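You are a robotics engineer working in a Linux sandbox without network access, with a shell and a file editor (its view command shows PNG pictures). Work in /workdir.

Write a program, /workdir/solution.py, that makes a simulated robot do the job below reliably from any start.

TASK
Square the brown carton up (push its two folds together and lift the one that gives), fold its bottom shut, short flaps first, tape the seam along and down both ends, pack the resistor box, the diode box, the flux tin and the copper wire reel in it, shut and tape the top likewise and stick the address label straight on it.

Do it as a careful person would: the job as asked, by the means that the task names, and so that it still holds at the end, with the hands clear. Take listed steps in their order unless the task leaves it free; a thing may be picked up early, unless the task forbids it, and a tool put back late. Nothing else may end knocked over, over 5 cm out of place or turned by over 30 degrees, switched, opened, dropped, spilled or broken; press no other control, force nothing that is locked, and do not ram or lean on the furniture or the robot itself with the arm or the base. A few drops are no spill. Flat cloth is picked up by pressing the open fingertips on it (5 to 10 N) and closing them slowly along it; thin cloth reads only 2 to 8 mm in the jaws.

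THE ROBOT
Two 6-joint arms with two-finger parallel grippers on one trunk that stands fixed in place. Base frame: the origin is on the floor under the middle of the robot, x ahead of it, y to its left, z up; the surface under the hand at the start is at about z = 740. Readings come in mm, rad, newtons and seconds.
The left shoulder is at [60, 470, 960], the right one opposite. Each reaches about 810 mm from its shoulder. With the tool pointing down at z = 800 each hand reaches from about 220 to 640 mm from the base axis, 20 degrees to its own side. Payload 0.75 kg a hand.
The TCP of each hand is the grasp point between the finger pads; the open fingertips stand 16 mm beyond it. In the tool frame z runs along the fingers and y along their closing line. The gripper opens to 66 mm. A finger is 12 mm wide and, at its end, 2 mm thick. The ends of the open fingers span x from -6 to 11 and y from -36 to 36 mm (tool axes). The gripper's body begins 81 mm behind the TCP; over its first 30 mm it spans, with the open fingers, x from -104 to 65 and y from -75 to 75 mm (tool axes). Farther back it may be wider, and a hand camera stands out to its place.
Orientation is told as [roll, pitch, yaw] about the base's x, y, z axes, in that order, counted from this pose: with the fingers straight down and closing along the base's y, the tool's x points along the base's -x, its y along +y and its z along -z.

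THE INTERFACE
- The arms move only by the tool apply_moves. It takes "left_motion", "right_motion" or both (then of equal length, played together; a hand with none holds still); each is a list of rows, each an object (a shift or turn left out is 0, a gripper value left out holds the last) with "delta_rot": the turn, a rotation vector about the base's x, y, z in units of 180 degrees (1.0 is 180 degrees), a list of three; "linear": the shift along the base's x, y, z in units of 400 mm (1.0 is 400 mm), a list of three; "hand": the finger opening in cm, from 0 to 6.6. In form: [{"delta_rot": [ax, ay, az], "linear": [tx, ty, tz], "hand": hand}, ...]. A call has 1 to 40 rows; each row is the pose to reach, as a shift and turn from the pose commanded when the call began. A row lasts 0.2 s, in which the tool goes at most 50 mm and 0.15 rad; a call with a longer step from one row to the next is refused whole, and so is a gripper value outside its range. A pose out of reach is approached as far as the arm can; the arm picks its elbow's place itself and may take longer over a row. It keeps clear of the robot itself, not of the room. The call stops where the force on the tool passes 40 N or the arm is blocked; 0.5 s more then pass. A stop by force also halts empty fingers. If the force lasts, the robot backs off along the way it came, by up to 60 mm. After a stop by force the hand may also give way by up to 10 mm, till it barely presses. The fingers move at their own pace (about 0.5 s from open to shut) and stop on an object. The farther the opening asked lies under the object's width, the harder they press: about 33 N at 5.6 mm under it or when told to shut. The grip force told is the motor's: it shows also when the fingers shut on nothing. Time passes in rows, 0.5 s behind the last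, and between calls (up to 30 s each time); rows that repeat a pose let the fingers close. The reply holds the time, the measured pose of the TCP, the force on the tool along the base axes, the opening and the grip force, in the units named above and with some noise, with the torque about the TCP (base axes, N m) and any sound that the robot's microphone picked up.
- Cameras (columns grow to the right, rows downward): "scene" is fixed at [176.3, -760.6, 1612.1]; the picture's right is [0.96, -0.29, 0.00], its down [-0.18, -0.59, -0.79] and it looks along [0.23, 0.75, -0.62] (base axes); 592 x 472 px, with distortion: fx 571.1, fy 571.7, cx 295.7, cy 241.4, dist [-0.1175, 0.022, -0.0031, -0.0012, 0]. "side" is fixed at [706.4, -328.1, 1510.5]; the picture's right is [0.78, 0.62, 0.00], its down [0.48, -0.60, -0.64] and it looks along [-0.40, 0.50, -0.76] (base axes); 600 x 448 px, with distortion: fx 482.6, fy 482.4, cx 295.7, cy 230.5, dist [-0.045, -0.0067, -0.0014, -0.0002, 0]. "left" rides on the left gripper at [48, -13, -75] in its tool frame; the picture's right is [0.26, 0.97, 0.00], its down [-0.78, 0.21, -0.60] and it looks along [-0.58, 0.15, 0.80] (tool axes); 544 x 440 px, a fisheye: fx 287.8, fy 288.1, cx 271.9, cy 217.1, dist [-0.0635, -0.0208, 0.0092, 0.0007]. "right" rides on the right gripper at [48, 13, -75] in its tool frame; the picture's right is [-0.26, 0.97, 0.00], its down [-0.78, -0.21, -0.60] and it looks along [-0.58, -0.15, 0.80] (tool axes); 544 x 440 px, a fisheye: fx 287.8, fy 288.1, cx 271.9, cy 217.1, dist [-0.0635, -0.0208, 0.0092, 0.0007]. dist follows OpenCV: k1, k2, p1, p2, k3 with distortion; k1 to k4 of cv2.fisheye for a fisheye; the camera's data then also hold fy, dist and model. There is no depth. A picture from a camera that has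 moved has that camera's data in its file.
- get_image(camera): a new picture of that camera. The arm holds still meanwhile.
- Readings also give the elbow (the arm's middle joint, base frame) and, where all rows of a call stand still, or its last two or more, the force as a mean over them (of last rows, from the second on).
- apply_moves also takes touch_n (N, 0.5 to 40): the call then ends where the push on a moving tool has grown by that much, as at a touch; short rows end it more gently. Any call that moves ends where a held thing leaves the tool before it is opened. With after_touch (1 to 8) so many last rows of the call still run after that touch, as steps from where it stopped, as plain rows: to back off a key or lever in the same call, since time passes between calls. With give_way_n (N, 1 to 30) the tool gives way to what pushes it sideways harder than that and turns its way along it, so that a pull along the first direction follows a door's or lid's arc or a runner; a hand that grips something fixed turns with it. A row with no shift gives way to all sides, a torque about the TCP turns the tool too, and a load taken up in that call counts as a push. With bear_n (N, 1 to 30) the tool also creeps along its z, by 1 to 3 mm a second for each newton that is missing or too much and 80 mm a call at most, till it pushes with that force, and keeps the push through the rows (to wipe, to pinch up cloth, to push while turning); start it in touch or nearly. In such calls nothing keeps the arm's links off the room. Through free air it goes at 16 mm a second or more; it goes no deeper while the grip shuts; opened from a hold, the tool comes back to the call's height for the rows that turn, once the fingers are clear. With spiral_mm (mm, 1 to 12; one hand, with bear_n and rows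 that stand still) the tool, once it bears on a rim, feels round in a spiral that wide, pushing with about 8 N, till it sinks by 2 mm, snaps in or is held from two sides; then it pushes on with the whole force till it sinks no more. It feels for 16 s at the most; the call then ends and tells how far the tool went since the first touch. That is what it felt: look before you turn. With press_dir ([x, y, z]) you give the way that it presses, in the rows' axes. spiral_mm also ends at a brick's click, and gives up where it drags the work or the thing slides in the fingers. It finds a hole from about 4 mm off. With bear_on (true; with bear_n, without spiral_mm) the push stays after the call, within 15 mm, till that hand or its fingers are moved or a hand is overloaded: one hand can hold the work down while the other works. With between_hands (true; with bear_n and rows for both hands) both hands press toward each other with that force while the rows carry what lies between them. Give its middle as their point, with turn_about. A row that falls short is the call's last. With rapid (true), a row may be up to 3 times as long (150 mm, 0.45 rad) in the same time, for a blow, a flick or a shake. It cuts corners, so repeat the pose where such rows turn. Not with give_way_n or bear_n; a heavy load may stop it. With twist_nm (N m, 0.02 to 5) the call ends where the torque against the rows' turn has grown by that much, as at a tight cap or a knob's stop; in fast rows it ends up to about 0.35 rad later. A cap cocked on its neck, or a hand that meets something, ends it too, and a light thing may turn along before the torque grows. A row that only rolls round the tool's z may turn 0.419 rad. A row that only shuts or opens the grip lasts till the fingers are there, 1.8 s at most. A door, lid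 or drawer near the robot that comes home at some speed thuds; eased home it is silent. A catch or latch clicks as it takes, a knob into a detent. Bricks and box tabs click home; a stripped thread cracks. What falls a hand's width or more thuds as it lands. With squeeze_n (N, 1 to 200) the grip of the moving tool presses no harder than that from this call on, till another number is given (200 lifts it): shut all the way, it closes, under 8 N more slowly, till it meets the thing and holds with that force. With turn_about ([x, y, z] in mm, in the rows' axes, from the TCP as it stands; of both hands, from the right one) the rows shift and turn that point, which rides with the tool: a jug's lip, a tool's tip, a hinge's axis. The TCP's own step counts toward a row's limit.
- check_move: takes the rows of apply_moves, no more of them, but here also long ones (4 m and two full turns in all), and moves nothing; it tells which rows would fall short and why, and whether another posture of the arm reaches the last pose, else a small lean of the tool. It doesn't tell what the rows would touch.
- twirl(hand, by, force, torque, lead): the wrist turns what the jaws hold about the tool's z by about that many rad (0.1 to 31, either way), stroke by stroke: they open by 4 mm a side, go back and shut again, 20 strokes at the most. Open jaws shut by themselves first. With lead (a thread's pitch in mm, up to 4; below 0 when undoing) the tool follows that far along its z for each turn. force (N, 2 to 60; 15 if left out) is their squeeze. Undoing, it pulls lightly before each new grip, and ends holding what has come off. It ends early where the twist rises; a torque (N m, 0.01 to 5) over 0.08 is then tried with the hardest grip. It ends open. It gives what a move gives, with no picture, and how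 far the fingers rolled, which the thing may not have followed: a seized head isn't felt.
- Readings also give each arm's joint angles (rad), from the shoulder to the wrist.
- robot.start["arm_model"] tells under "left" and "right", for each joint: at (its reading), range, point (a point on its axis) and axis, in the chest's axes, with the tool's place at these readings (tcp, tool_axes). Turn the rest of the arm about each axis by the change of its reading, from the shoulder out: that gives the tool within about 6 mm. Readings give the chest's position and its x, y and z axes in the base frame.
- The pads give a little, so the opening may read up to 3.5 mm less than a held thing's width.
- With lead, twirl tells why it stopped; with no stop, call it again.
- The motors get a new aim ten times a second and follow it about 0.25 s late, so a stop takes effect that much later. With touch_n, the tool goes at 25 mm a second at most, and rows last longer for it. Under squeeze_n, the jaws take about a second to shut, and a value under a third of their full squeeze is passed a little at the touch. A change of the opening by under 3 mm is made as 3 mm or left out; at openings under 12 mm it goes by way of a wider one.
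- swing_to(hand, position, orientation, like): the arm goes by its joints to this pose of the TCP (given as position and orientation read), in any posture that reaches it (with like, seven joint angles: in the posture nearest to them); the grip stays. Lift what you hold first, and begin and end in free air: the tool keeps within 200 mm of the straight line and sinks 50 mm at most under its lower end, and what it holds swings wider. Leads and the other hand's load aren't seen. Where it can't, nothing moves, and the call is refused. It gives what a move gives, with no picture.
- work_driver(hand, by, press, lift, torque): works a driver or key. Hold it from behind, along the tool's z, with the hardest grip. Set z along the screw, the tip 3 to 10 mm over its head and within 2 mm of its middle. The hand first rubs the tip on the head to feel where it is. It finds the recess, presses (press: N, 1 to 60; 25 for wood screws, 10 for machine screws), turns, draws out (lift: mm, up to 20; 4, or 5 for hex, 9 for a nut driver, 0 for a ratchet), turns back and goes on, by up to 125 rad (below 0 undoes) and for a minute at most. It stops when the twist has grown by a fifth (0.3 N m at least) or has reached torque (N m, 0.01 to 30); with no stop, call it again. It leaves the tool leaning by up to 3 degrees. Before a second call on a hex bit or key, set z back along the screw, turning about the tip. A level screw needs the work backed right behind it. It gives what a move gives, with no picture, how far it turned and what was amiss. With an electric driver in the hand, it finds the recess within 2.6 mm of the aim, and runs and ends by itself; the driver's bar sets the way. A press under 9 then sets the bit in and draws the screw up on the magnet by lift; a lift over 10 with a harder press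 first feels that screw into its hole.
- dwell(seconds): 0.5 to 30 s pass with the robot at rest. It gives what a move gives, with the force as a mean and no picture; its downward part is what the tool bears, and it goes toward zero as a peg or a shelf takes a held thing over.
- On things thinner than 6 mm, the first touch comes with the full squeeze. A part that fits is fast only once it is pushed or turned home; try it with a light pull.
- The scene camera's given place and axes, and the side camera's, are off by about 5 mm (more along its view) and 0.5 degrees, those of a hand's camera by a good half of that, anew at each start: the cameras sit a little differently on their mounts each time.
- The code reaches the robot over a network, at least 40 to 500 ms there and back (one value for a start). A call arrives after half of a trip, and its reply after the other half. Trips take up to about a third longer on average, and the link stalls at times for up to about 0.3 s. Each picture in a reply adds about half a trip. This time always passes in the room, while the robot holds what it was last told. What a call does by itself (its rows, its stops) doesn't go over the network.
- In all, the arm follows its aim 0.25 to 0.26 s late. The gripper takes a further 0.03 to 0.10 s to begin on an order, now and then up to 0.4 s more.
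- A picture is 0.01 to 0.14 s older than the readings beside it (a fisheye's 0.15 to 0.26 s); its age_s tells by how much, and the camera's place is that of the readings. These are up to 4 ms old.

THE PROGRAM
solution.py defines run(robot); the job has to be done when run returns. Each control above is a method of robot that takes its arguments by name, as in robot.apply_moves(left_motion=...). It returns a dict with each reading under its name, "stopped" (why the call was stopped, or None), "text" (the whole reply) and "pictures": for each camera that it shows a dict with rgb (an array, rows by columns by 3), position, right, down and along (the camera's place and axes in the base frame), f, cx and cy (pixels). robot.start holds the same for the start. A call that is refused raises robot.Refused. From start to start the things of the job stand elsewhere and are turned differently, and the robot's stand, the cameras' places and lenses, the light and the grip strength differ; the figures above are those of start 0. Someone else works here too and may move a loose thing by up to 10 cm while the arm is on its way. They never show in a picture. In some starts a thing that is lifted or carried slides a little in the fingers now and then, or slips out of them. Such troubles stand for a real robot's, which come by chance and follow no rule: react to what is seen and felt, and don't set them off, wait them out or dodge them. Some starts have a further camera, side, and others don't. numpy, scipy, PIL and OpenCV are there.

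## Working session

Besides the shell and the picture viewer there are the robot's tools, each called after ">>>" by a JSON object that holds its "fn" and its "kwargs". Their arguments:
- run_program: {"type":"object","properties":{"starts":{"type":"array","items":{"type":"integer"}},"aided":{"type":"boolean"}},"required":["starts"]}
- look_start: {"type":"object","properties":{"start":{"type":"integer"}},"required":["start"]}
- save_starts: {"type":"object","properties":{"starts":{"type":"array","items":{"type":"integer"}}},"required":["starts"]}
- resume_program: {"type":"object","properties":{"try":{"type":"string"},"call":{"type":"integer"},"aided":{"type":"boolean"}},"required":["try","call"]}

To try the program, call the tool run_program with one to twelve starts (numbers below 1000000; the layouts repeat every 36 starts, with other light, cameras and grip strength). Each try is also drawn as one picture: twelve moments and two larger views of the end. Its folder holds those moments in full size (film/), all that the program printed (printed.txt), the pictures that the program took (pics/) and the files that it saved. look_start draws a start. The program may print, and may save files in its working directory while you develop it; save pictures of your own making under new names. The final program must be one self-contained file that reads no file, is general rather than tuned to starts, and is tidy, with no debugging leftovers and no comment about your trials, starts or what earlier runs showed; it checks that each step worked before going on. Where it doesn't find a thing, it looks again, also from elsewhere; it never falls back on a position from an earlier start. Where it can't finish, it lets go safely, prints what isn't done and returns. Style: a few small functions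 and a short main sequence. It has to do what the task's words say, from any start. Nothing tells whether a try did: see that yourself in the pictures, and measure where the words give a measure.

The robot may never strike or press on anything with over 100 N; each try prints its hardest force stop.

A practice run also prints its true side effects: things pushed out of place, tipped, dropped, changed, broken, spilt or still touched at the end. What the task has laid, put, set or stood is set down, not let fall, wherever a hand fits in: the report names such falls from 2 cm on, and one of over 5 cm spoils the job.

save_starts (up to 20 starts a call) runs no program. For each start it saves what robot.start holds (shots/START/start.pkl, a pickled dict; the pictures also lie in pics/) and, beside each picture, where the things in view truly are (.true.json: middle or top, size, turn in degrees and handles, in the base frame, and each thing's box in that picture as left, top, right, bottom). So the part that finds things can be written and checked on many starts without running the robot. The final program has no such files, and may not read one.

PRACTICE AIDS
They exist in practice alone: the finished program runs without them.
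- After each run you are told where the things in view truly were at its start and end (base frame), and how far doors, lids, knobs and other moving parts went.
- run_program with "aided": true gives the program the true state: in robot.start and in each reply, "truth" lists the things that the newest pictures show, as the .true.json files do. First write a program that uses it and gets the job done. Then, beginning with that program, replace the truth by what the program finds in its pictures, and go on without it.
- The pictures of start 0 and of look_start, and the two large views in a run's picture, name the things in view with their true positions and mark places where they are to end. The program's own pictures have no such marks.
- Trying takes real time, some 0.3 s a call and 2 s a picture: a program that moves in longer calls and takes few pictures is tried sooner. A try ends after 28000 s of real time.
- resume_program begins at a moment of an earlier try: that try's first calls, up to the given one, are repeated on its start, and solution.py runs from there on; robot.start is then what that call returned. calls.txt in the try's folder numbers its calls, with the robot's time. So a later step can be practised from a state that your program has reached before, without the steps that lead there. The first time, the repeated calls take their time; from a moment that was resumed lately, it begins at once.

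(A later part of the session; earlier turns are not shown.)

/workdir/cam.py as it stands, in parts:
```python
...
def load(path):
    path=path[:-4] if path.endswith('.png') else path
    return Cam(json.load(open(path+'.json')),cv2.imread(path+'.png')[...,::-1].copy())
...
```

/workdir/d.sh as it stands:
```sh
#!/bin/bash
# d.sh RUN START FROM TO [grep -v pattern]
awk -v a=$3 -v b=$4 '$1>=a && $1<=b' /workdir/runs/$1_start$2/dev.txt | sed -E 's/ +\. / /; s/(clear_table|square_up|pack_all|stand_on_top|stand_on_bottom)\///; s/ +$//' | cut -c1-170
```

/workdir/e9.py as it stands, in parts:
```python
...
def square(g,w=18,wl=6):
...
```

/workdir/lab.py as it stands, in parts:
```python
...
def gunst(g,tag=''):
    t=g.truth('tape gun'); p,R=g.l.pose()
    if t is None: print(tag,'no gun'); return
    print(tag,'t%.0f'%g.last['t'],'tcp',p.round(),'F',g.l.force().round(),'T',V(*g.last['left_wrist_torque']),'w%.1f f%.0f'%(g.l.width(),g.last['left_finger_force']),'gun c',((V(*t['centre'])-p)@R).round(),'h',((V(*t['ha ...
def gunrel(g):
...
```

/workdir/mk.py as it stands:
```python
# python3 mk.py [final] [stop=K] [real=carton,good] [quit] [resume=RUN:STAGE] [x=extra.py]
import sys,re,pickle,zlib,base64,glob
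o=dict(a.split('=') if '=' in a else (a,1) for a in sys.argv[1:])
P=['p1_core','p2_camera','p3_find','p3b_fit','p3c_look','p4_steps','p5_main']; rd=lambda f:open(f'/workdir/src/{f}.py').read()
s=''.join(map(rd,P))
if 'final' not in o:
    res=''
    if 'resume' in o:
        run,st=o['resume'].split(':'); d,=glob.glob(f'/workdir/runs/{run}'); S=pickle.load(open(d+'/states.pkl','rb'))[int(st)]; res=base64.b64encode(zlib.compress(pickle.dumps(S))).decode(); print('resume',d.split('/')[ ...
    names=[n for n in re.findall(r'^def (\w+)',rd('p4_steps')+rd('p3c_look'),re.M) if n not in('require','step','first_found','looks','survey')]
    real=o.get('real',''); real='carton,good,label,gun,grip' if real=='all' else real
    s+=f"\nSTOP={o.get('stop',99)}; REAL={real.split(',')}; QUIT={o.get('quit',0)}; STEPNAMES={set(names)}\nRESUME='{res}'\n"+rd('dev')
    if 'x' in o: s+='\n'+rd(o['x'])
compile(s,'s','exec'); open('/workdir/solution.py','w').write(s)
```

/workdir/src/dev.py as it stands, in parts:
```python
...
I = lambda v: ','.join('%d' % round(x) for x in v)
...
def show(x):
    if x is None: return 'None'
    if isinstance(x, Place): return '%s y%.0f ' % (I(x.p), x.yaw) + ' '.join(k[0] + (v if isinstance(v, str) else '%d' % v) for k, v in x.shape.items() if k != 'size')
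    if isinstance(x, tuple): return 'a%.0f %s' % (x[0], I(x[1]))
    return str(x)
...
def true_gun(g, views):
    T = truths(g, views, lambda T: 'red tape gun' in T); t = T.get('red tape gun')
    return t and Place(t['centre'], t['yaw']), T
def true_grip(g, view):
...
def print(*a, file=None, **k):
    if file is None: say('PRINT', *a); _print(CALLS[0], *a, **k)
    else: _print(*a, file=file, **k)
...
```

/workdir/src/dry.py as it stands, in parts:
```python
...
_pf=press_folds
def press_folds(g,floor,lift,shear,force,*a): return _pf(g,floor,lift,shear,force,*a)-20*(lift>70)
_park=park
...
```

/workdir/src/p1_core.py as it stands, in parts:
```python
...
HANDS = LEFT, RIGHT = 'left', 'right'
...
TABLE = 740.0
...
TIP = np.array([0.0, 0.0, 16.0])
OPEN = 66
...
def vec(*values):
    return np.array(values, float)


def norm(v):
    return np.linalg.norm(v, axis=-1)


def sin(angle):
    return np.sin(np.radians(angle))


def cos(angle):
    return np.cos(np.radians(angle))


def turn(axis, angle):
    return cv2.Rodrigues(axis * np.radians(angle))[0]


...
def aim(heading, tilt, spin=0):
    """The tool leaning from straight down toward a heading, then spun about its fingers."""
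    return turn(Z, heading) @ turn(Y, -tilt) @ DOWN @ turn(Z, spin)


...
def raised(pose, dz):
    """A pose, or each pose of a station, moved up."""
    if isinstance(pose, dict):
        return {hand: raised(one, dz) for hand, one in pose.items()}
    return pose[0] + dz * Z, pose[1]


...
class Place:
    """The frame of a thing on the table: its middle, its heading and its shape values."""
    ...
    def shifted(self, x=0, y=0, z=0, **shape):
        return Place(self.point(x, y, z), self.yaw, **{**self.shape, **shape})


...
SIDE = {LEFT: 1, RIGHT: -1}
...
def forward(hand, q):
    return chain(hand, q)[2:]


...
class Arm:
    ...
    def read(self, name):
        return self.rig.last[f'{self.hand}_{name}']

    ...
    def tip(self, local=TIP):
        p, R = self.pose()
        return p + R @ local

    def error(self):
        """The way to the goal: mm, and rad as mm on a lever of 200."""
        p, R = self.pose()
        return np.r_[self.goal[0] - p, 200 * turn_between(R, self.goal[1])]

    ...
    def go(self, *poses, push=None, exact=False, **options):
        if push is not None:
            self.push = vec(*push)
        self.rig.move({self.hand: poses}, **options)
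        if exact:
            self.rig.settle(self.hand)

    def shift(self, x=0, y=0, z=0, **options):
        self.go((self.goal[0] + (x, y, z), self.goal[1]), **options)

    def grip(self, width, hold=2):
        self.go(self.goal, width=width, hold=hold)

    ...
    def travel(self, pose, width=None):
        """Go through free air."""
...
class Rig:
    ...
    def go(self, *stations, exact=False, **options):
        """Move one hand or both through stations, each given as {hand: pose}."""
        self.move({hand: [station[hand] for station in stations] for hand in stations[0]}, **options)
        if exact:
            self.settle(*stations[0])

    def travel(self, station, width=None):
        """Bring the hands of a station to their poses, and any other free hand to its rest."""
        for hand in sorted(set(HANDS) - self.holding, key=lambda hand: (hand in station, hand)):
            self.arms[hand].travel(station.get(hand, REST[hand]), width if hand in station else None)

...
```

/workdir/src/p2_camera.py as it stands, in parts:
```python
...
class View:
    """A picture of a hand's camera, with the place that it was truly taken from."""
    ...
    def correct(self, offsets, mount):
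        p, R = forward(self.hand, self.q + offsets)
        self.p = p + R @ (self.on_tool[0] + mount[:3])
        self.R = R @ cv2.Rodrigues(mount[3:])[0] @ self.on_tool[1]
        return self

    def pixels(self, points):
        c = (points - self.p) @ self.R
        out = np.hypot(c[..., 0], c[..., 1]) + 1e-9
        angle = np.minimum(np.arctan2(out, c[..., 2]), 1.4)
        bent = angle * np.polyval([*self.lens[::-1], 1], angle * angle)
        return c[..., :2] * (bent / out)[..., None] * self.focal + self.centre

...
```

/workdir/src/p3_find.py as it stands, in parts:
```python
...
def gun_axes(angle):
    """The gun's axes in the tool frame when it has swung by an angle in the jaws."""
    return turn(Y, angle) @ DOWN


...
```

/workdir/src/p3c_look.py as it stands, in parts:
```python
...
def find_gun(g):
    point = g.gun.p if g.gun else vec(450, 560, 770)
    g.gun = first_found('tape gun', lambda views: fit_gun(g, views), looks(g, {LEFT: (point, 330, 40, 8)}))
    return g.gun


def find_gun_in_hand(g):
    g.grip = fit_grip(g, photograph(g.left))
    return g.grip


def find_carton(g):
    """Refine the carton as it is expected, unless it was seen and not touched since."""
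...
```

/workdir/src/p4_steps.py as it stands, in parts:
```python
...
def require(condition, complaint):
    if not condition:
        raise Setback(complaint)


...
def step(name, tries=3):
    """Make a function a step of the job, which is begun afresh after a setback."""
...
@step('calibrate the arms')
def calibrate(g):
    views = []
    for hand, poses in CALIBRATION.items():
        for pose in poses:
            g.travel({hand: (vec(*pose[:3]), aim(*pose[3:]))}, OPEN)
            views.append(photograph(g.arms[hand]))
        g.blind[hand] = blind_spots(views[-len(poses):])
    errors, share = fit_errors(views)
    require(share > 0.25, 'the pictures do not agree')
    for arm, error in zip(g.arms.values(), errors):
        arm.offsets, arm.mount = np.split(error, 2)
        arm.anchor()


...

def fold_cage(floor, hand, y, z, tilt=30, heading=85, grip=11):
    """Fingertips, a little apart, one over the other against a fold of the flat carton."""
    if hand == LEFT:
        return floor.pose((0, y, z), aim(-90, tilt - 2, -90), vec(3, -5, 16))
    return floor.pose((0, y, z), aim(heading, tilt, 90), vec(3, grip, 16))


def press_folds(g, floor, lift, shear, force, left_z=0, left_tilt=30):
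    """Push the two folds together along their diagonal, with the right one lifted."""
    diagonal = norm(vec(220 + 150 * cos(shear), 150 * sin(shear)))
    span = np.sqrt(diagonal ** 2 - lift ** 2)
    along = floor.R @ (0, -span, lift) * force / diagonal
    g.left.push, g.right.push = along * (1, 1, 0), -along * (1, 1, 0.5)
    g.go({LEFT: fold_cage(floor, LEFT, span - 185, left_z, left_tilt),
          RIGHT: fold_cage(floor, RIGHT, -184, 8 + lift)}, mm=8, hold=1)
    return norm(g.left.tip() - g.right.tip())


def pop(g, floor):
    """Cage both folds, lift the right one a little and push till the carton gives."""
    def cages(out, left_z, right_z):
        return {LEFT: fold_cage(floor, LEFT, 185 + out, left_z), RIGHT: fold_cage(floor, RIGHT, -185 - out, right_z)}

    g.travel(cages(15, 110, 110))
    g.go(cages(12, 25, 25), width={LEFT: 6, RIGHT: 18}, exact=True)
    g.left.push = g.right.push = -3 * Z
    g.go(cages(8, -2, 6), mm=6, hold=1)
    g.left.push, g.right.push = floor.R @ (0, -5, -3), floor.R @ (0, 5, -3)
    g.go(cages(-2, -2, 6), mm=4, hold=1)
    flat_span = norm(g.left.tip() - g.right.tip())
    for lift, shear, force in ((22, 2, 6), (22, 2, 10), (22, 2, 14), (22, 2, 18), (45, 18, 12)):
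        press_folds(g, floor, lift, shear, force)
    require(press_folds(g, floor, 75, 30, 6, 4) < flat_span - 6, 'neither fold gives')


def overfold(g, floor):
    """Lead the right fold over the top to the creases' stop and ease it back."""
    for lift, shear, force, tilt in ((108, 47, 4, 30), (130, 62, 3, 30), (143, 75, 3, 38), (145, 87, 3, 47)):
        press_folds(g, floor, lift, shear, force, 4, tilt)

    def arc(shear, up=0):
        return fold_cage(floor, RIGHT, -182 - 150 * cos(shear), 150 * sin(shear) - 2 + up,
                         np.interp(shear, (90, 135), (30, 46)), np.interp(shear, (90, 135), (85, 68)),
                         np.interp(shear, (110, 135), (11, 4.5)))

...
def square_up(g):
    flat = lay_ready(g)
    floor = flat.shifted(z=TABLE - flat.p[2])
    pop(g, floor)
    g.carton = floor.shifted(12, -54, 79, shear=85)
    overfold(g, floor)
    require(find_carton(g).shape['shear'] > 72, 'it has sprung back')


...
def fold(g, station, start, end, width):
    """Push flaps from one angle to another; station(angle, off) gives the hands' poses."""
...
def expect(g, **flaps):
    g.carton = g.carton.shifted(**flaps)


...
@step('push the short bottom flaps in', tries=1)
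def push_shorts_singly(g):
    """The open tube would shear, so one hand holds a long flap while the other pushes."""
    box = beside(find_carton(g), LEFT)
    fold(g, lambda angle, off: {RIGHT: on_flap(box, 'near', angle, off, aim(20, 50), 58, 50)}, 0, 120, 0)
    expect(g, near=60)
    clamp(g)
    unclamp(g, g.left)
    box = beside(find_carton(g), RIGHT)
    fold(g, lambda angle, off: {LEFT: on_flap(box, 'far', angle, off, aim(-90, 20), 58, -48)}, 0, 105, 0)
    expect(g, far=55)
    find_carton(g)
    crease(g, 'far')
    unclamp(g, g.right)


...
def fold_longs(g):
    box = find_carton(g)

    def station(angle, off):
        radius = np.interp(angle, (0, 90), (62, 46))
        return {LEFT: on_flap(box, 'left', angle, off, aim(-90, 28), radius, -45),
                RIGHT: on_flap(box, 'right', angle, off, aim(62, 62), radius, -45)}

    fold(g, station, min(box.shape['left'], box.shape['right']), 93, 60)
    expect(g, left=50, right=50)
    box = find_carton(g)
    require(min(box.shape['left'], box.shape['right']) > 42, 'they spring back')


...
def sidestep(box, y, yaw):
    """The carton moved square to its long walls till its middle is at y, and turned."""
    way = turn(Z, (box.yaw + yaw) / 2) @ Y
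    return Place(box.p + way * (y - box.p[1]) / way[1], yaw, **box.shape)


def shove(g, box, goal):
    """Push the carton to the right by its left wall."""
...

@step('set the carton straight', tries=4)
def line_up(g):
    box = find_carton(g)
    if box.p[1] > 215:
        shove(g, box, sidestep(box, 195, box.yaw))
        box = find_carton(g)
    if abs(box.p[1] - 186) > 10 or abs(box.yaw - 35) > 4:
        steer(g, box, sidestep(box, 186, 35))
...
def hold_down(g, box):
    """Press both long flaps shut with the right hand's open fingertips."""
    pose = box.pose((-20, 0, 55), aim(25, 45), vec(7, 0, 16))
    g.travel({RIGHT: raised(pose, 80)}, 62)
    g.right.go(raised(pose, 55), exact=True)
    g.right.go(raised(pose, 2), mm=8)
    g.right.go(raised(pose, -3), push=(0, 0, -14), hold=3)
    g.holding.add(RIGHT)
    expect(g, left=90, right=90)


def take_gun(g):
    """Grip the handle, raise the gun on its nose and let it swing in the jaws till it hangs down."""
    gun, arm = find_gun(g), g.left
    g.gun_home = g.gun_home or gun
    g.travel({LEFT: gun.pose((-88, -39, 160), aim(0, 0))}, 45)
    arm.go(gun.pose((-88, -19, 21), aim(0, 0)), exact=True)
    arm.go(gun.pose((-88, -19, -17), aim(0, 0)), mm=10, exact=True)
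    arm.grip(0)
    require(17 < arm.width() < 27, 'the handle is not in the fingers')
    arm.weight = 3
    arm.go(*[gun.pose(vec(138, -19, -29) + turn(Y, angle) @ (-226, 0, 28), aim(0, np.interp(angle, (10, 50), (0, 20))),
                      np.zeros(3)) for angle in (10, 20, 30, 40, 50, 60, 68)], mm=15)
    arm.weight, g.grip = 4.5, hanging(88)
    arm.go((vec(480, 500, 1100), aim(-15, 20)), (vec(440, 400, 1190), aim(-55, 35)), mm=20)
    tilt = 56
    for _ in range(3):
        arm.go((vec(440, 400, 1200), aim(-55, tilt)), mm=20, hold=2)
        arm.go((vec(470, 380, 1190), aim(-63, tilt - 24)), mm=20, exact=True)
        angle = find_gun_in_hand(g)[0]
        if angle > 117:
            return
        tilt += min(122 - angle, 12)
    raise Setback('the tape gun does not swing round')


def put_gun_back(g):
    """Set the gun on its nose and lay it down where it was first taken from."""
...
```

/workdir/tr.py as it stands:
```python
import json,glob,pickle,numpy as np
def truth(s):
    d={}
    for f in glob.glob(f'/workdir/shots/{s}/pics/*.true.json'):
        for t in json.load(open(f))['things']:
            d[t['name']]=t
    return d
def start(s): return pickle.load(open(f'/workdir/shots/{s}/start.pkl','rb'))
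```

```bash
cd /workdir; grep -h "lay_ready/find_carton carton" runs/086_start{13,6,24,11,4,25}/dev.txt | cut -d' ' -f1,5,6 | tr '\n' '|'; echo; for s in 25 4 13 6 24 11; do echo S$s; grep -h -E "\. square_up/pop" runs/086_start$s/dev.txt | sed -E 's/ +\. square_up\/pop/ /; s/\/press_folds//' | awk '{a[NR]=$0} /75XX/{} END{for(i=1;i<=NR;i++) if (a[i]~/ l .* r / && a[i] !~ /,7[5-9][0-9] e.* r /) print a[i]}' | cut -c1-100 | head -$([ $s = 25 ] && echo 12 || ([ $s = 4 ] && echo 16 || echo 0)); done
```

```text
97 372,267,746 y-2|118 375,271,746 y0|152 490,320,746 y0|168 371,291,746 y9|181 366,287,746 y1|167 373,287,746 y-5|122 371,269,746 y-1|166 371,136,746 y-1|181 367,263,746 y-3|146 386,265,746 y-5|159 371,267,746 y-2|187 369,259,746 y-2|200 369,266,746 y-1|247 372,125,746 y2|261 389,265,746 y7|273 372,266,746 y-2|
S25
166  t320 l 381,466,742 e-1,-2,-6 F-13,6,29 w4 r 373,66,747 e-5,-1,-7 F-3,-5,8 w17  
167  t322 l 382,462,743 e-2,-8,-7 F0,-1,0 w5 r 369,76,746 e-2,-1,-6 F2,4,-1 w18 stopped in row 4 (le
208  t391 l 374,465,742 e2,-2,-7 F-12,6,27 w4 r 370,64,748 e-3,-1,-7 F-1,-4,11 w18  
209  t393 l 376,460,742 e-1,-7,-7 F-5,18,21 w5 r 369,74,746 e-2,-1,-6 F-5,-16,11 w18  
210  t395 l 377,449,744 e-1,6,-6 F0,0,-1 w6 r 363,80,769 e4,-8,-5 F4,6,-4 w18  
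211  t396 l 374,444,745 e1,10,-7 F1,0,-1 w6 r 358,84,772 e9,-11,-7 F5,6,-3 w18  
212  t397 l 373,439,746 e2,15,-8 F2,2,0 w6 r 354,88,773 e13,-15,-8 F1,2,-3 w18  
213  t398 l 372,437,746 e3,17,-8 F2,3,4 w6 r 350,93,776 e17,-20,-11 F1,-1,-3 w18  
214  t399 l 374,436,745 e1,11,-7 F2,4,3 w6 r 354,88,795 e13,-16,-7 F2,4,-4 w18  
215  t401 l 373,429,744 e2,6,-3 F4,3,-2 w6 r 360,80,820 e7,-8,-2 F0,1,-4 w18  
281  t511 l 386,466,743 e-5,-3,-7 F-9,2,23 w6 r 368,64,746 e1,0,-6 F-7,-10,11 w18  
282  t513 l 386,460,743 e-4,-6,-7 F2,14,11 w6 r 369,75,746 e0,-1,-5 F-8,-16,9 w17  
S4
127  t244 l 377,467,740 e2,-1,-5 F-9,4,23 w6 r 368,65,740 e1,1,1 F-5,-9,7 w18  
128  t245 l 377,466,741 e1,-10,-5 F-7,21,20 w7 r 365,81,740 e4,-5,1 F-5,-10,2 w18  
129  t247 l 378,452,742 e0,6,-5 F2,1,-2 w6 r 365,85,771 e5,-9,-6 F5,7,-3 w18  
130  t248 l 376,447,743 e2,10,-5 F2,2,-1 w6 r 360,88,772 e10,-12,-7 F2,5,-3 w18  
131  t249 l 374,442,745 e4,15,-7 F2,1,-1 w6 r 355,91,775 e15,-15,-10 F2,2,-3 w18  
132  t250 l 373,437,745 e5,21,-7 F3,1,-1 w7 r 351,96,777 e19,-20,-12 F2,0,-2 w18  
133  t251 l 374,437,743 e3,14,-6 F4,2,-1 w7 r 355,92,796 e15,-16,-8 F1,2,-4 w18  
134  t252 l 375,432,743 e3,6,-1 F4,2,-2 w6 r 362,85,824 e8,-10,-7 F0,-1,-4 w18  
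188  t333 l 382,460,740 e0,0,-4 F-6,4,20 w5 r 356,58,740 e1,3,1 F-6,-10,10 w18  
189  t335 l 384,453,740 e-2,-2,-5 F3,13,6 w4 r 354,72,739 e4,-1,1 F-7,-16,7 w16  
190  t336 l 382,451,741 e-1,1,-4 F2,8,-4 w4 r 355,71,764 e2,-1,0 F4,0,-3 w17  
191  t337 l 382,450,741 e0,2,-3 F4,13,-4 w4 r 356,70,764 e2,-1,1 F4,-3,-3 w16  
192  t338 l 381,448,742 e0,4,-4 F4,15,-3 w3 r 355,71,765 e3,-1,0 F0,-11,-1 w16  
193  t339 l 380,447,742 e2,5,-4 F2,21,-4 w2 r 355,71,765 e2,-1,0 F0,-19,-1 w15  
194  t340 l 381,442,742 e0,3,-4 F5,15,-2 w4 r 357,74,792 e1,-4,-4 F2,-10,0 w16  
195  t342 l 379,429,742 e1,3,0 F5,8,-5 w5 r 357,73,822 e1,-4,-4 F-2,-5,-4 w17  
S13
S6
S24
S11
```

```bash
cd /workdir; for s in 13 6 24 11 4; do echo S$s; grep -h -E "carton TRUE" runs/086_start$s/dev.txt | grep -v -E "lay_ready|clear_t" | sed -E 's/find_carton carton TRUE //; s/lstanding //; s/c0 //; s/push_shorts_singly/pss/' | cut -c1-80 | head -11 | paste - - ; done; ./d.sh 086 24 100 109 | grep -E "TRUE|PRINT"; ./d.sh 086 24 366 393 | grep -v find_gun.t
```

```text
S13
133 square_up/377,220,818 y-7 llying s83 n0 f0 r0 l0 t0	145 pss/374,186,866 y32 s79 n0 f0 r0 l0 t0
165 pss/383,194,867 y32 s88 n64 f0 r1 l0 t0	177 pss/376,192,866 y33 s92 n64 f52 r0 l0 t0
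198 fold_shorts/380,193,866 y32 s89 n64 f99 r0 l0 t0	215 fold_shorts/377,197,866 y35 s87 n101 f98 r0 l0 t0
228 fold_longs/370,202,866 y34 s87 n101 f98 r48 l46 t0	241 tape/line_up/379,189,866 y36 s87 n101 f98 r48 l46 t0
253 tape/382,184,866 y36 s87 n101 f98 r90 l90 t0	280 tape/line_up/374,176,866 y35 s87 n101 f98 r53 l53 t0
292 tape/376,170,866 y34 s87 n101 f98 r90 l90 t0	
S6
154 square_up/378,221,818 y-2 llying s82 n0 f0 r0 l0 t0	168 pss/381,190,866 y32 s79 n0 f0 r0 l0 t0
183 pss/390,197,866 y32 s88 n62 f0 r1 l0 t0	193 pss/384,196,866 y32 s92 n62 f53 r0 l0 t0
209 fold_shorts/388,197,866 y31 s91 n62 f96 r0 l0 t0	226 fold_shorts/387,202,866 y34 s87 n97 f96 r0 l0 t0
239 fold_longs/381,206,866 y32 s87 n97 f96 r48 l45 t0	255 tape/line_up/393,186,866 y35 s87 n97 f96 r47 l45 t0
267 tape/396,183,866 y35 s87 n97 f96 r90 l90 t0	294 tape/line_up/385,171,866 y33 s87 n97 f96 r53 l53 t0
305 tape/line_up/376,190,866 y36 s87 n97 f96 r53 l53 t0	
S24
213 square_up/368,226,818 y-2 llying s83 n0 f0 r0 l0 t0	226 pss/376,176,868 y31 s79 n0 f0 r0 l0 t1
248 pss/392,184,866 y30 s86 n63 f0 r0 l0 t0	257 pss/389,186,866 y31 s87 n63 f56 r0 l0 t0
274 fold_shorts/392,186,866 y30 s87 n63 f122 r-1 l-1 t0	291 fold_shorts/389,188,866 y31 s87 n99 f97 r-1 l-1 t0
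307 fold_longs/389,188,866 y30 s87 n99 f97 r46 l48 t0	323 tape/line_up/397,182,866 y34 s87 n99 f97 r46 l47 t0
335 tape/399,179,866 y34 s87 n98 f97 r90 l90 t0	362 tape/line_up/397,176,866 y33 s87 n98 f97 r53 l53 t0
370 tape/398,172,866 y32 s87 n98 f97 r90 l90 t0	
S11
200 square_up/369,228,818 y-5 llying s82 n0 f0 r0 l0 t0	213 pss/374,184,866 y32 s77 n0 f0 r0 l0 t0
237 pss/389,193,868 y31 s86 n62 f0 r-1 l0 t1	246 pss/386,193,872 y31 s86 n62 f55 r-1 l0 t1
267 fold_shorts/383,190,866 y31 s87 n62 f107 r-1 l-1 t0	284 fold_shorts/378,192,866 y33 s87 n99 f92 r-1 l-1 t0
299 fold_longs/374,195,866 y32 s87 n99 f92 r45 l45 t0	308 tape/376,188,866 y31 s87 n99 f92 r90 l90 t0
335 tape/line_up/370,180,866 y31 s87 n99 f92 r53 l53 t0	350 tape/line_up/370,192,866 y35 s87 n99 f92 r53 l53 t0
362 tape/371,186,866 y34 s87 n99 f92 r90 l90 t0	
S4
154 square_up/371,136,746 y-1 llying s2 n0 f0 r0 l0 t1	217 square_up/367,205,818 y-6 llying s81 n0 f0 r0 l0 t0
230 pss/376,185,866 y32 s78 n0 f0 r0 l0 t0	249 pss/388,190,866 y32 s87 n61 f0 r0 l-1 t0
261 pss/380,188,866 y33 s92 n60 f53 r0 l-1 t0	280 fold_shorts/388,192,866 y32 s87 n60 f98 r0 l-1 t0
299 fold_shorts/384,191,866 y34 s87 n100 f97 r0 l-1 t0	311 fold_longs/378,196,866 y33 s87 n100 f97 r41 l45 t0
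321 fold_longs/378,196,866 y33 s87 n100 f97 r41 l45 t0	337 fold_longs/376,201,866 y32 s87 n100 f97 r44 l48 t0
350 tape/line_up/386,187,866 y34 s87 n100 f97 r44 l48 t0	
109 park/find_good good resistor box TRUE 367,-15,755 y151
109 PRINT move the resistor box out of the way: it is not where it was put
366 tape/hold_down t623 r 381,172,941 e2,-2,-12 F0,2,8 w62
367 tape/hold_down t624 r 380,168,922 e3,1,1 F5,10,20 w62
368 tape/find_carton t627 l 348,358,1100 e0,0,0 F-5,1,-4 w66
370 tape/find_carton carton TRUE 398,172,866 y32 lstanding s87 c0 n98 f97 r90 l90 t0
373 tape/take_gun/find_gun gun TRUE 491,591,769 y2
374 tape/take_gun t636 l 405,549,930 e0,0,-1 F-4,-2,-2 w45
375 tape/take_gun t637 l 403,570,793 e1,-1,-3 F0,0,2 w45
376 tape/take_gun t638 l 404,570,789 e-1,-1,1 F-3,-1,2 w45
377 tape/take_gun t639 l 403,568,750 e0,1,2 F2,1,2 w45
378 tape/take_gun t640 l 403,568,752 e1,1,0 F-1,-1,-4 w45
379 tape/take_gun t642 l 403,569,753 e0,0,-1 F-2,0,0 w22
380 tape/take_gun t647 l 575,576,946 e2,-1,-1 F-9,-2,-3 w22
381 tape/take_gun t651 l 448,395,1173 e-3,-2,4 F0,0,-7 w22
382 tape/take_gun t653 l 450,391,1187 e-2,-2,4 F7,2,-1 w22
383 tape/take_gun t654 l 474,373,1178 e0,-1,-1 F-7,0,-10 w22
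384 tape/take_gun t655 l 473,372,1176 e0,0,1 F-7,0,-10 w22
386 tape/take_gun/find_gun_in_hand grip TRUE a115 82,-34,228
387 tape/take_gun t659 l 451,391,1189 e-3,-2,4 F6,1,-2 w22
388 tape/take_gun t660 l 475,370,1178 e0,1,-1 F-6,-1,-8 w22
390 tape/take_gun/find_gun_in_hand grip TRUE a122 107,-34,218
391 tape/roll_tape t663 l 559,323,1167 e36,-9,-84 F-6,1,-8 w22  left hand out of reach, approached as far as the arm can: row 6 (row 6: the arm is stretched; short by 14.
392 tape/roll_tape t664 l 563,322,1154 e-5,1,14 F4,0,-5 w22
393 tape/roll_tape t665 r 379,167,926 e1,-1,-5 F-1,1,5 w62
393 PRINT tape the seam: a pose was out of reach
393 PRINT Not done: QUIT stage 7
```

```bash
cd /workdir; cat > off.py <<'E'
# offline helpers: from off import *
import sys,pickle,glob,time,numpy as np
np.set_printoptions(precision=1,suppress=True,linewidth=170)
for f in ('p1_core','p2_camera','p3_find','p3b_fit'): exec(compile(open(f'/workdir/src/{f}.py').read(),f,'exec'))
def log(run): return pickle.load(open(glob.glob(f'/workdir/runs/{run}/log.pkl')[0],'rb'))
def view(r):
    v=View(r['hand'],r['q'],r['picture']).correct(r['offsets'],r['mount']); v.rec=r; return v
def rich(x):
    if isinstance(x,tuple) and len(x)==4 and isinstance(x[0],str): return Place(x[1],x[2],**x[3])
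    if isinstance(x,dict): return {k:rich(v) for k,v in x.items()}
    return x
def mont(ims,cols,name='a',scale=1):
    ims=[cv2.resize(np.ascontiguousarray(i),None,fx=scale,fy=scale,interpolation=cv2.INTER_AREA if scale<1 else cv2.INTER_CUBIC) if scale!=1 else i for i in ims]
    while len(ims)%cols: ims.append(0*ims[0])
    cv2.imwrite(f'/workdir/v/{name}.png',np.vstack([np.hstack(ims[i:i+cols]) for i in range(0,len(ims),cols)])[...,::-1])
def line(im,v,a,b,col=(0,255,0),s=1):
    P=v.pixels(np.linspace(a,b,12)); cv2.polylines(im,[np.int32(((P+.5)*s-.5)*16)],False,col,1,cv2.LINE_AA,4)
E
python3 - <<'E'
from off import *
L=log('086_start24'); ims=[]
for e in L:
    if e['kind']=='grip':
        v=view(e['views'][0]); t=e['T']['red tape gun']; p,R=forward(LEFT,v.q+v.rec['offsets']); print(t,(vec(*t['centre'])-p)@R,(vec(*t['handles'][0])-p)@R)
        im=v.rgb.copy()
        for P in (vec(*t['centre']),vec(*t['handles'][0]),p+R@e['true'][1]): cv2.circle(im,tuple(v.pixels(P).astype(int)),3,(0,255,0),1)
        ims.append(im)
g=[e for e in L if e['kind']=='gun']; ims.append(view(g[0]['views'][0]).rgb); print([len(e['T']) for e in g])
mont(ims,3)
E
```

```text
{'name': 'red tape gun', 'centre': [500.0, 357.0, 1094.0], 'size': [307.0, 125.0, 58.0], 'yaw': -65.0, 'tilt': 83, 'foot_top_z': [939.0, 1250.0], 'handles': [[480.0, 359.0, 1187.0]]} [22.3 16.4 99.7] [-17.5  -0.5  14.9]
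{'name': 'red tape gun', 'centre': [502.0, 355.0, 1096.0], 'size': [307.0, 125.0, 58.0], 'yaw': -64.0, 'tilt': 83, 'foot_top_z': [940.0, 1252.0], 'handles': [[481.0, 358.0, 1189.0]]} [31.7 16.8 96.1] [-17.4  -0.6  16.1]
[16, 17, 16, 16, 16]
```

View /workdir/v/a.png

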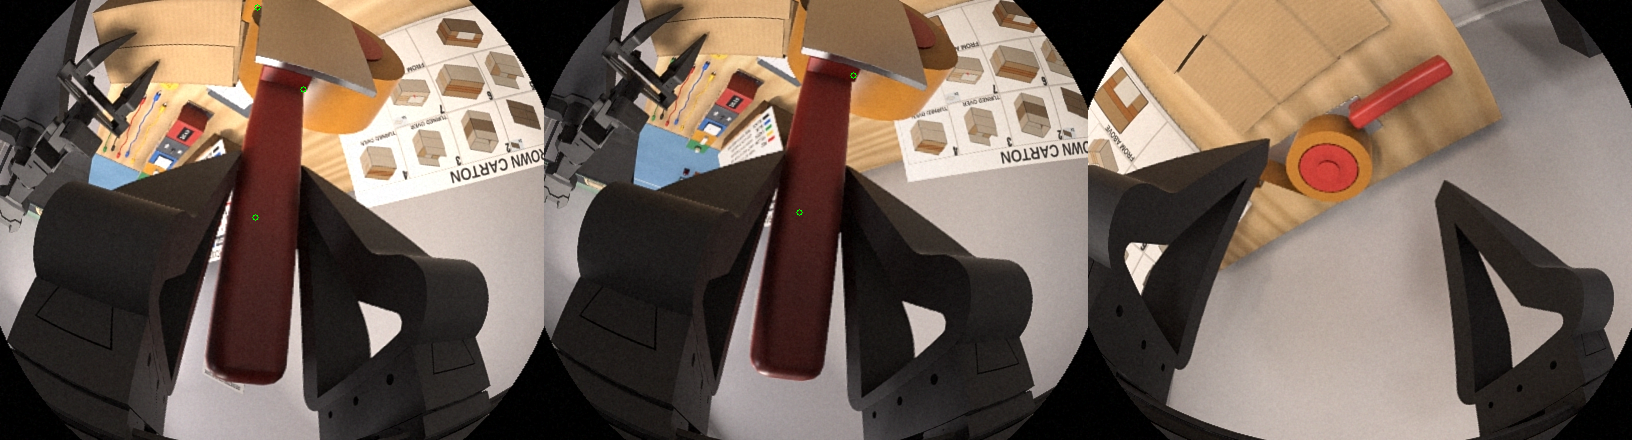

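```bash
cd /workdir; grep -h " rel " runs/0{4[6-9],5*,6[0-3],7[5-9],8[01]}_start13/printed.txt | grep -i -E "taken|take|^t[0-9]|lift" | cut -c1-120 | head -12; grep -h " rel " runs/081_start13/printed.txt | cut -c1-120| head -14; sed -n 57,62p work.py | cut -c1-300; grep -n "def take2" -A8 work.py | cut -c1-300
```

```text
taken t213 roller 606,500,787 rel -1,-32,241 a89 b-0 e -1,-1,1 F 1,0,-7 T -12,11,5 w21.8 f22
taken t263 roller 438,358,944 rel 186,-38,161 a141 b1 e 0,1,0 F -6,-1,-9 T -7,0,6 w21.8 f22
taken t264 roller 443,342,958 rel 111,-41,205 a120 b0 e 0,0,0 F -6,0,-10 T -5,4,2 w21.8 f22
taken t840 roller 442,349,957 rel 117,-39,202 a122 b1 e -1,0,0 F -6,-1,-9 T -6,3,1 w21.8 f22
taken t848 roller 443,350,957 rel 118,-39,202 a121 b1 e 0,0,0 F 2,-1,-6 T -6,2,1 w21.8 f22
taken t852 roller 444,346,955 rel 115,-39,206 a120 b1 e 0,0,0 F -7,-1,-11 T -4,2,1 w21.8 f22
taken t854 roller 441,353,956 rel 122,-39,201 a122 b1 e 0,0,0 F 1,1,-7 T -4,21,-8 w21.8 f22
grip t833 roller 570,497,769 rel -217,-33,-1 a-0 b0 e 1,0,0 F 3,1,0 T 11,-7,2 w21.8 f22
taken t854 roller 441,353,956 rel 122,-39,201 a122 b1 e 0,0,0 F 1,1,-7 T -4,21,-8 w21.8 f22
def take(g,x0=358,y0=532,tilt=74):
    R=aim(0,0); g.swing({L:tip((x0,y0-20,930),R)},{L:45})
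    g.go(L,tip((x0,y0,790),R),fix=True); g.go(L,tip((x0,y0,752),R),mm=10,fix=True)
    g.grip(L,0); g.l.push=V(0,0,3); c=V(596,y0,740); d=V(x0,y0,768)-c
    g.go(L,*[(c+rot(Y,a)@d,aim(0,t)) for a,t in ((10,0),(20,5),(30,10),(40,15),(50,20),(60,20),(68,20))],mm=15); g.l.push=V(0,0,4.5)
    g.go(L,(V(480,500,1100),aim(-15,20)),(V(440,400,1190),aim(-55,35)),(V(440,400,1200),aim(-55,tilt)),mm=20,hold=2); g.go(L,(V(470,380,1190),aim(-63,tilt-24)),mm=20,fix=True); g.pic('side'); gunst(g,'taken')
```

```bash
cd /workdir/src; python3 - <<'E'
s=open('p4_steps.py').read()
a=s.index("def fold_cage("); b=s.index("    def arc(shear, up=0):")
s=s[:a]+'''def fold_cage(floor, hand, y, z, tilt=30, heading=85, grip=11):
    """Fingertips a little apart: the rear one is on the table when the front one meets the fold."""
    if hand == LEFT:
        return floor.pose((0, y, z + 4), aim(-90, tilt - 2, -90), vec(3, -5, 16))
    return floor.pose((0, y, z + 11), aim(heading, tilt, 90), vec(3, grip, 16))


def cage_folds(g, floor):
    """Feel for the table beside both folds and close in on them. Returns each hand's own floor."""
    def cages(out, up):
        return {hand: fold_cage(floors[hand], hand, SIDE[hand] * (185 + out), up) for hand in HANDS}

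    def feel(axis):
        for hand, pose in cages(0, 0).items():
            floors[hand] = floors[hand].shifted(*(g.arms[hand].tip() - pose[0] - pose[1] @ TIP) @ floor.R * axis)

    floors = dict.fromkeys(HANDS, floor)
    g.travel(cages(15, 105))
    g.go(cages(12, 20), width={LEFT: 6, RIGHT: 18}, exact=True)
    g.left.push = g.right.push = -4 * Z
    g.go(cages(10, -3), mm=5, hold=1)
    feel(Z)
    for force in (6, 11):
        g.left.push, g.right.push = floor.R @ (0, -force, -2), floor.R @ (0, force, -2)
        g.go(cages(-2, -1), mm=4, hold=1)
    feel(Y)
    return floors


def press_folds(g, floors, lift, shear, force, left_tilt=30):
    """Push the folds together along their diagonal, the right one lifted. Returns what is short of it."""
    diagonal = norm(vec(220 + 150 * cos(shear), 150 * sin(shear)))
    span = np.sqrt(diagonal ** 2 - lift ** 2)
    along = floors[LEFT].R @ (0, -span, lift) * force / diagonal
    g.left.push, g.right.push = along * (1, 1, 0), -along * (1, 1, 0.5)
    g.go({LEFT: fold_cage(floors[LEFT], LEFT, span - 185, 2 * (lift > 50), left_tilt),
          RIGHT: fold_cage(floors[RIGHT], RIGHT, -185, lift)}, mm=8, hold=1)
    return (g.right.error() - g.left.error())[:3] @ floors[LEFT].R[:, 1]


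def pop(g, floors):
    """Lift the right fold and push till the carton gives and stands square."""
    for lift, shear, force in ((6, 2, 10), (20, 2, 10), (20, 2, 14), (20, 2, 18), (42, 17, 12)):
        require(press_folds(g, floors, lift, shear, force) > -13, 'a finger has slipped off its fold')
    require(press_folds(g, floors, 72, 29, 6) < 7, 'neither fold gives')
    for way in ((105, 47, 4, 30), (127, 62, 3, 30), (140, 75, 3, 38), (142, 87, 3, 47)):
        press_folds(g, floors, *way)


def overfold(g, floor):
    """Lead the right fold over the top to the creases' stop and ease it back."""
'''+s[b:]
s=s.replace("150 * sin(shear) - 2 + up,","150 * sin(shear) - 13 + up,")
s=s.replace('''    floor = flat.shifted(z=TABLE - flat.p[2])
    pop(g, floor)
    g.carton = floor.shifted(12, -54, 79, shear=85)
    overfold(g, floor)
''','''    floors = cage_folds(g, flat.shifted(z=TABLE - flat.p[2]))
    pop(g, floors)
    g.carton = flat.shifted(3, -50, 74, shear=83)
    overfold(g, floors[RIGHT])
''')
s=s.replace('''@step('set the carton straight', tries=4)
def line_up(g):
    box = find_carton(g)
    if box.p[1] > 215:
        shove(g, box, sidestep(box, 195, box.yaw))
        box = find_carton(g)
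''','''def nudge(g, box, way):
    """Push the carton along its length by an end wall."""
    end = -np.sign(way)

    def pose(out, z):
        return box.pose((end * (114 + out), 0, z), aim(90 + 90 * end, 15), vec(-2, 0, 16))

    g.travel({LEFT: pose(35, 140)}, OPEN)
    g.left.go(pose(20, 60), exact=True)
    g.left.go(pose(14, 15), pose(0, 15), pose(-abs(way), 15), mm=8, hold=1)
    g.left.go(pose(25 - abs(way), 30), pose(40 - abs(way), 140), mm=15)
    g.carton = box.shifted(way)


@step('set the carton straight', tries=4)
def line_up(g):
    box = find_carton(g)
    if box.p[1] > 215:
        shove(g, box, sidestep(box, 195, box.yaw))
        box = find_carton(g)
    ahead = sidestep(box, 186, 35).p[0] - 378
    if abs(ahead) > 11:
        nudge(g, box, -ahead * cos((box.yaw + 35) / 2))
        box = find_carton(g)
''')
s=s.replace("93, 60)\n    expect(g, left=50, right=50)","100, 60)\n    expect(g, left=47, right=47)").replace("box.shape['right']) > 42","box.shape['right']) > 38")
s=s.replace("g.travel({RIGHT: raised(pose, 80)}, 62)","g.travel({RIGHT: raised(pose, 80)}, 65)")
s=s.replace("arm.go(gun.pose((-88, -19, -17), aim(0, 0)), mm=10, exact=True)","arm.go(gun.pose((-88, -19, -DEPTH[0]), aim(0, 0)), mm=10, exact=True)")
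s=s.replace("turn(Y, angle) @ (-226, 0, 28)","turn(Y, angle) @ (-226, 0, 45 - DEPTH[0])")
s=s.replace("def take_gun(g):","DEPTH = [17]\n\n\ndef take_gun(g):")
open('p4_steps.py','w').write(s)
d=open('dev.py').read()
d=d.replace("    return t and Place(t['centre'], t['yaw']), T","    return Place(t['centre'], t['yaw']) if t else g.gun, T")
open('dev.py','w').write(d)
d=open('dry.py').read()
d=d.replace("def press_folds(g,floor,lift,shear,force,*a): return _pf(g,floor,lift,shear,force,*a)-20*(lift>70)","def press_folds(*a): return 0*_pf(*a)"); open('dry.py','w').write(d)
E
cat > x2.py <<'E'
def guntest(g, depth):
    DEPTH[0] = depth
    try:
        take_gun(g); print('depth', depth, 'force', g.last['left_finger_force'], show(g.grip), 'w-off %.0f' % (gun_axes(g.grip[0]).T @ g.grip[1])[2])
        g.left.shift(-30, 0, -40); find_gun_in_hand(g)
    except Setback as e: print('depth', depth, e)
    put_gun_back(g); t = find_gun(g); print('   back', I(t.p - g.gun_home.p), '%.0f' % (t.yaw - g.gun_home.yaw))
STAGES = ['calibrate(g)', 'guntest(g,17)', 'guntest(g,24)', 'guntest(g,10)']
E
cd ..; python3 src/dry.py 13 x | cut -c1-150; python3 mk.py x=x2
```

```text
13  calls 637 pics 68 t 1184 cpu 7
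      clear_table/find_carton/travel : rlim 7
      square_up/cage_folds : ltable 0, rtable 1
      square_up/pop/press_folds : ltable -11
      square_up/overfold : rlim 10
      shut/tape/roll_tape/roll : llim -20
      tip_over/travel : rcarton -2
      pack_all/pack/pick : lfeeder -8
      shut/fold_shorts/push_shorts/fold : rlim 7
      shut/tape/line_up/steer : rfeeder 5
      stick_label/take_label : rfeeder -5
      stick_label/lay_label : rcarton -14
```

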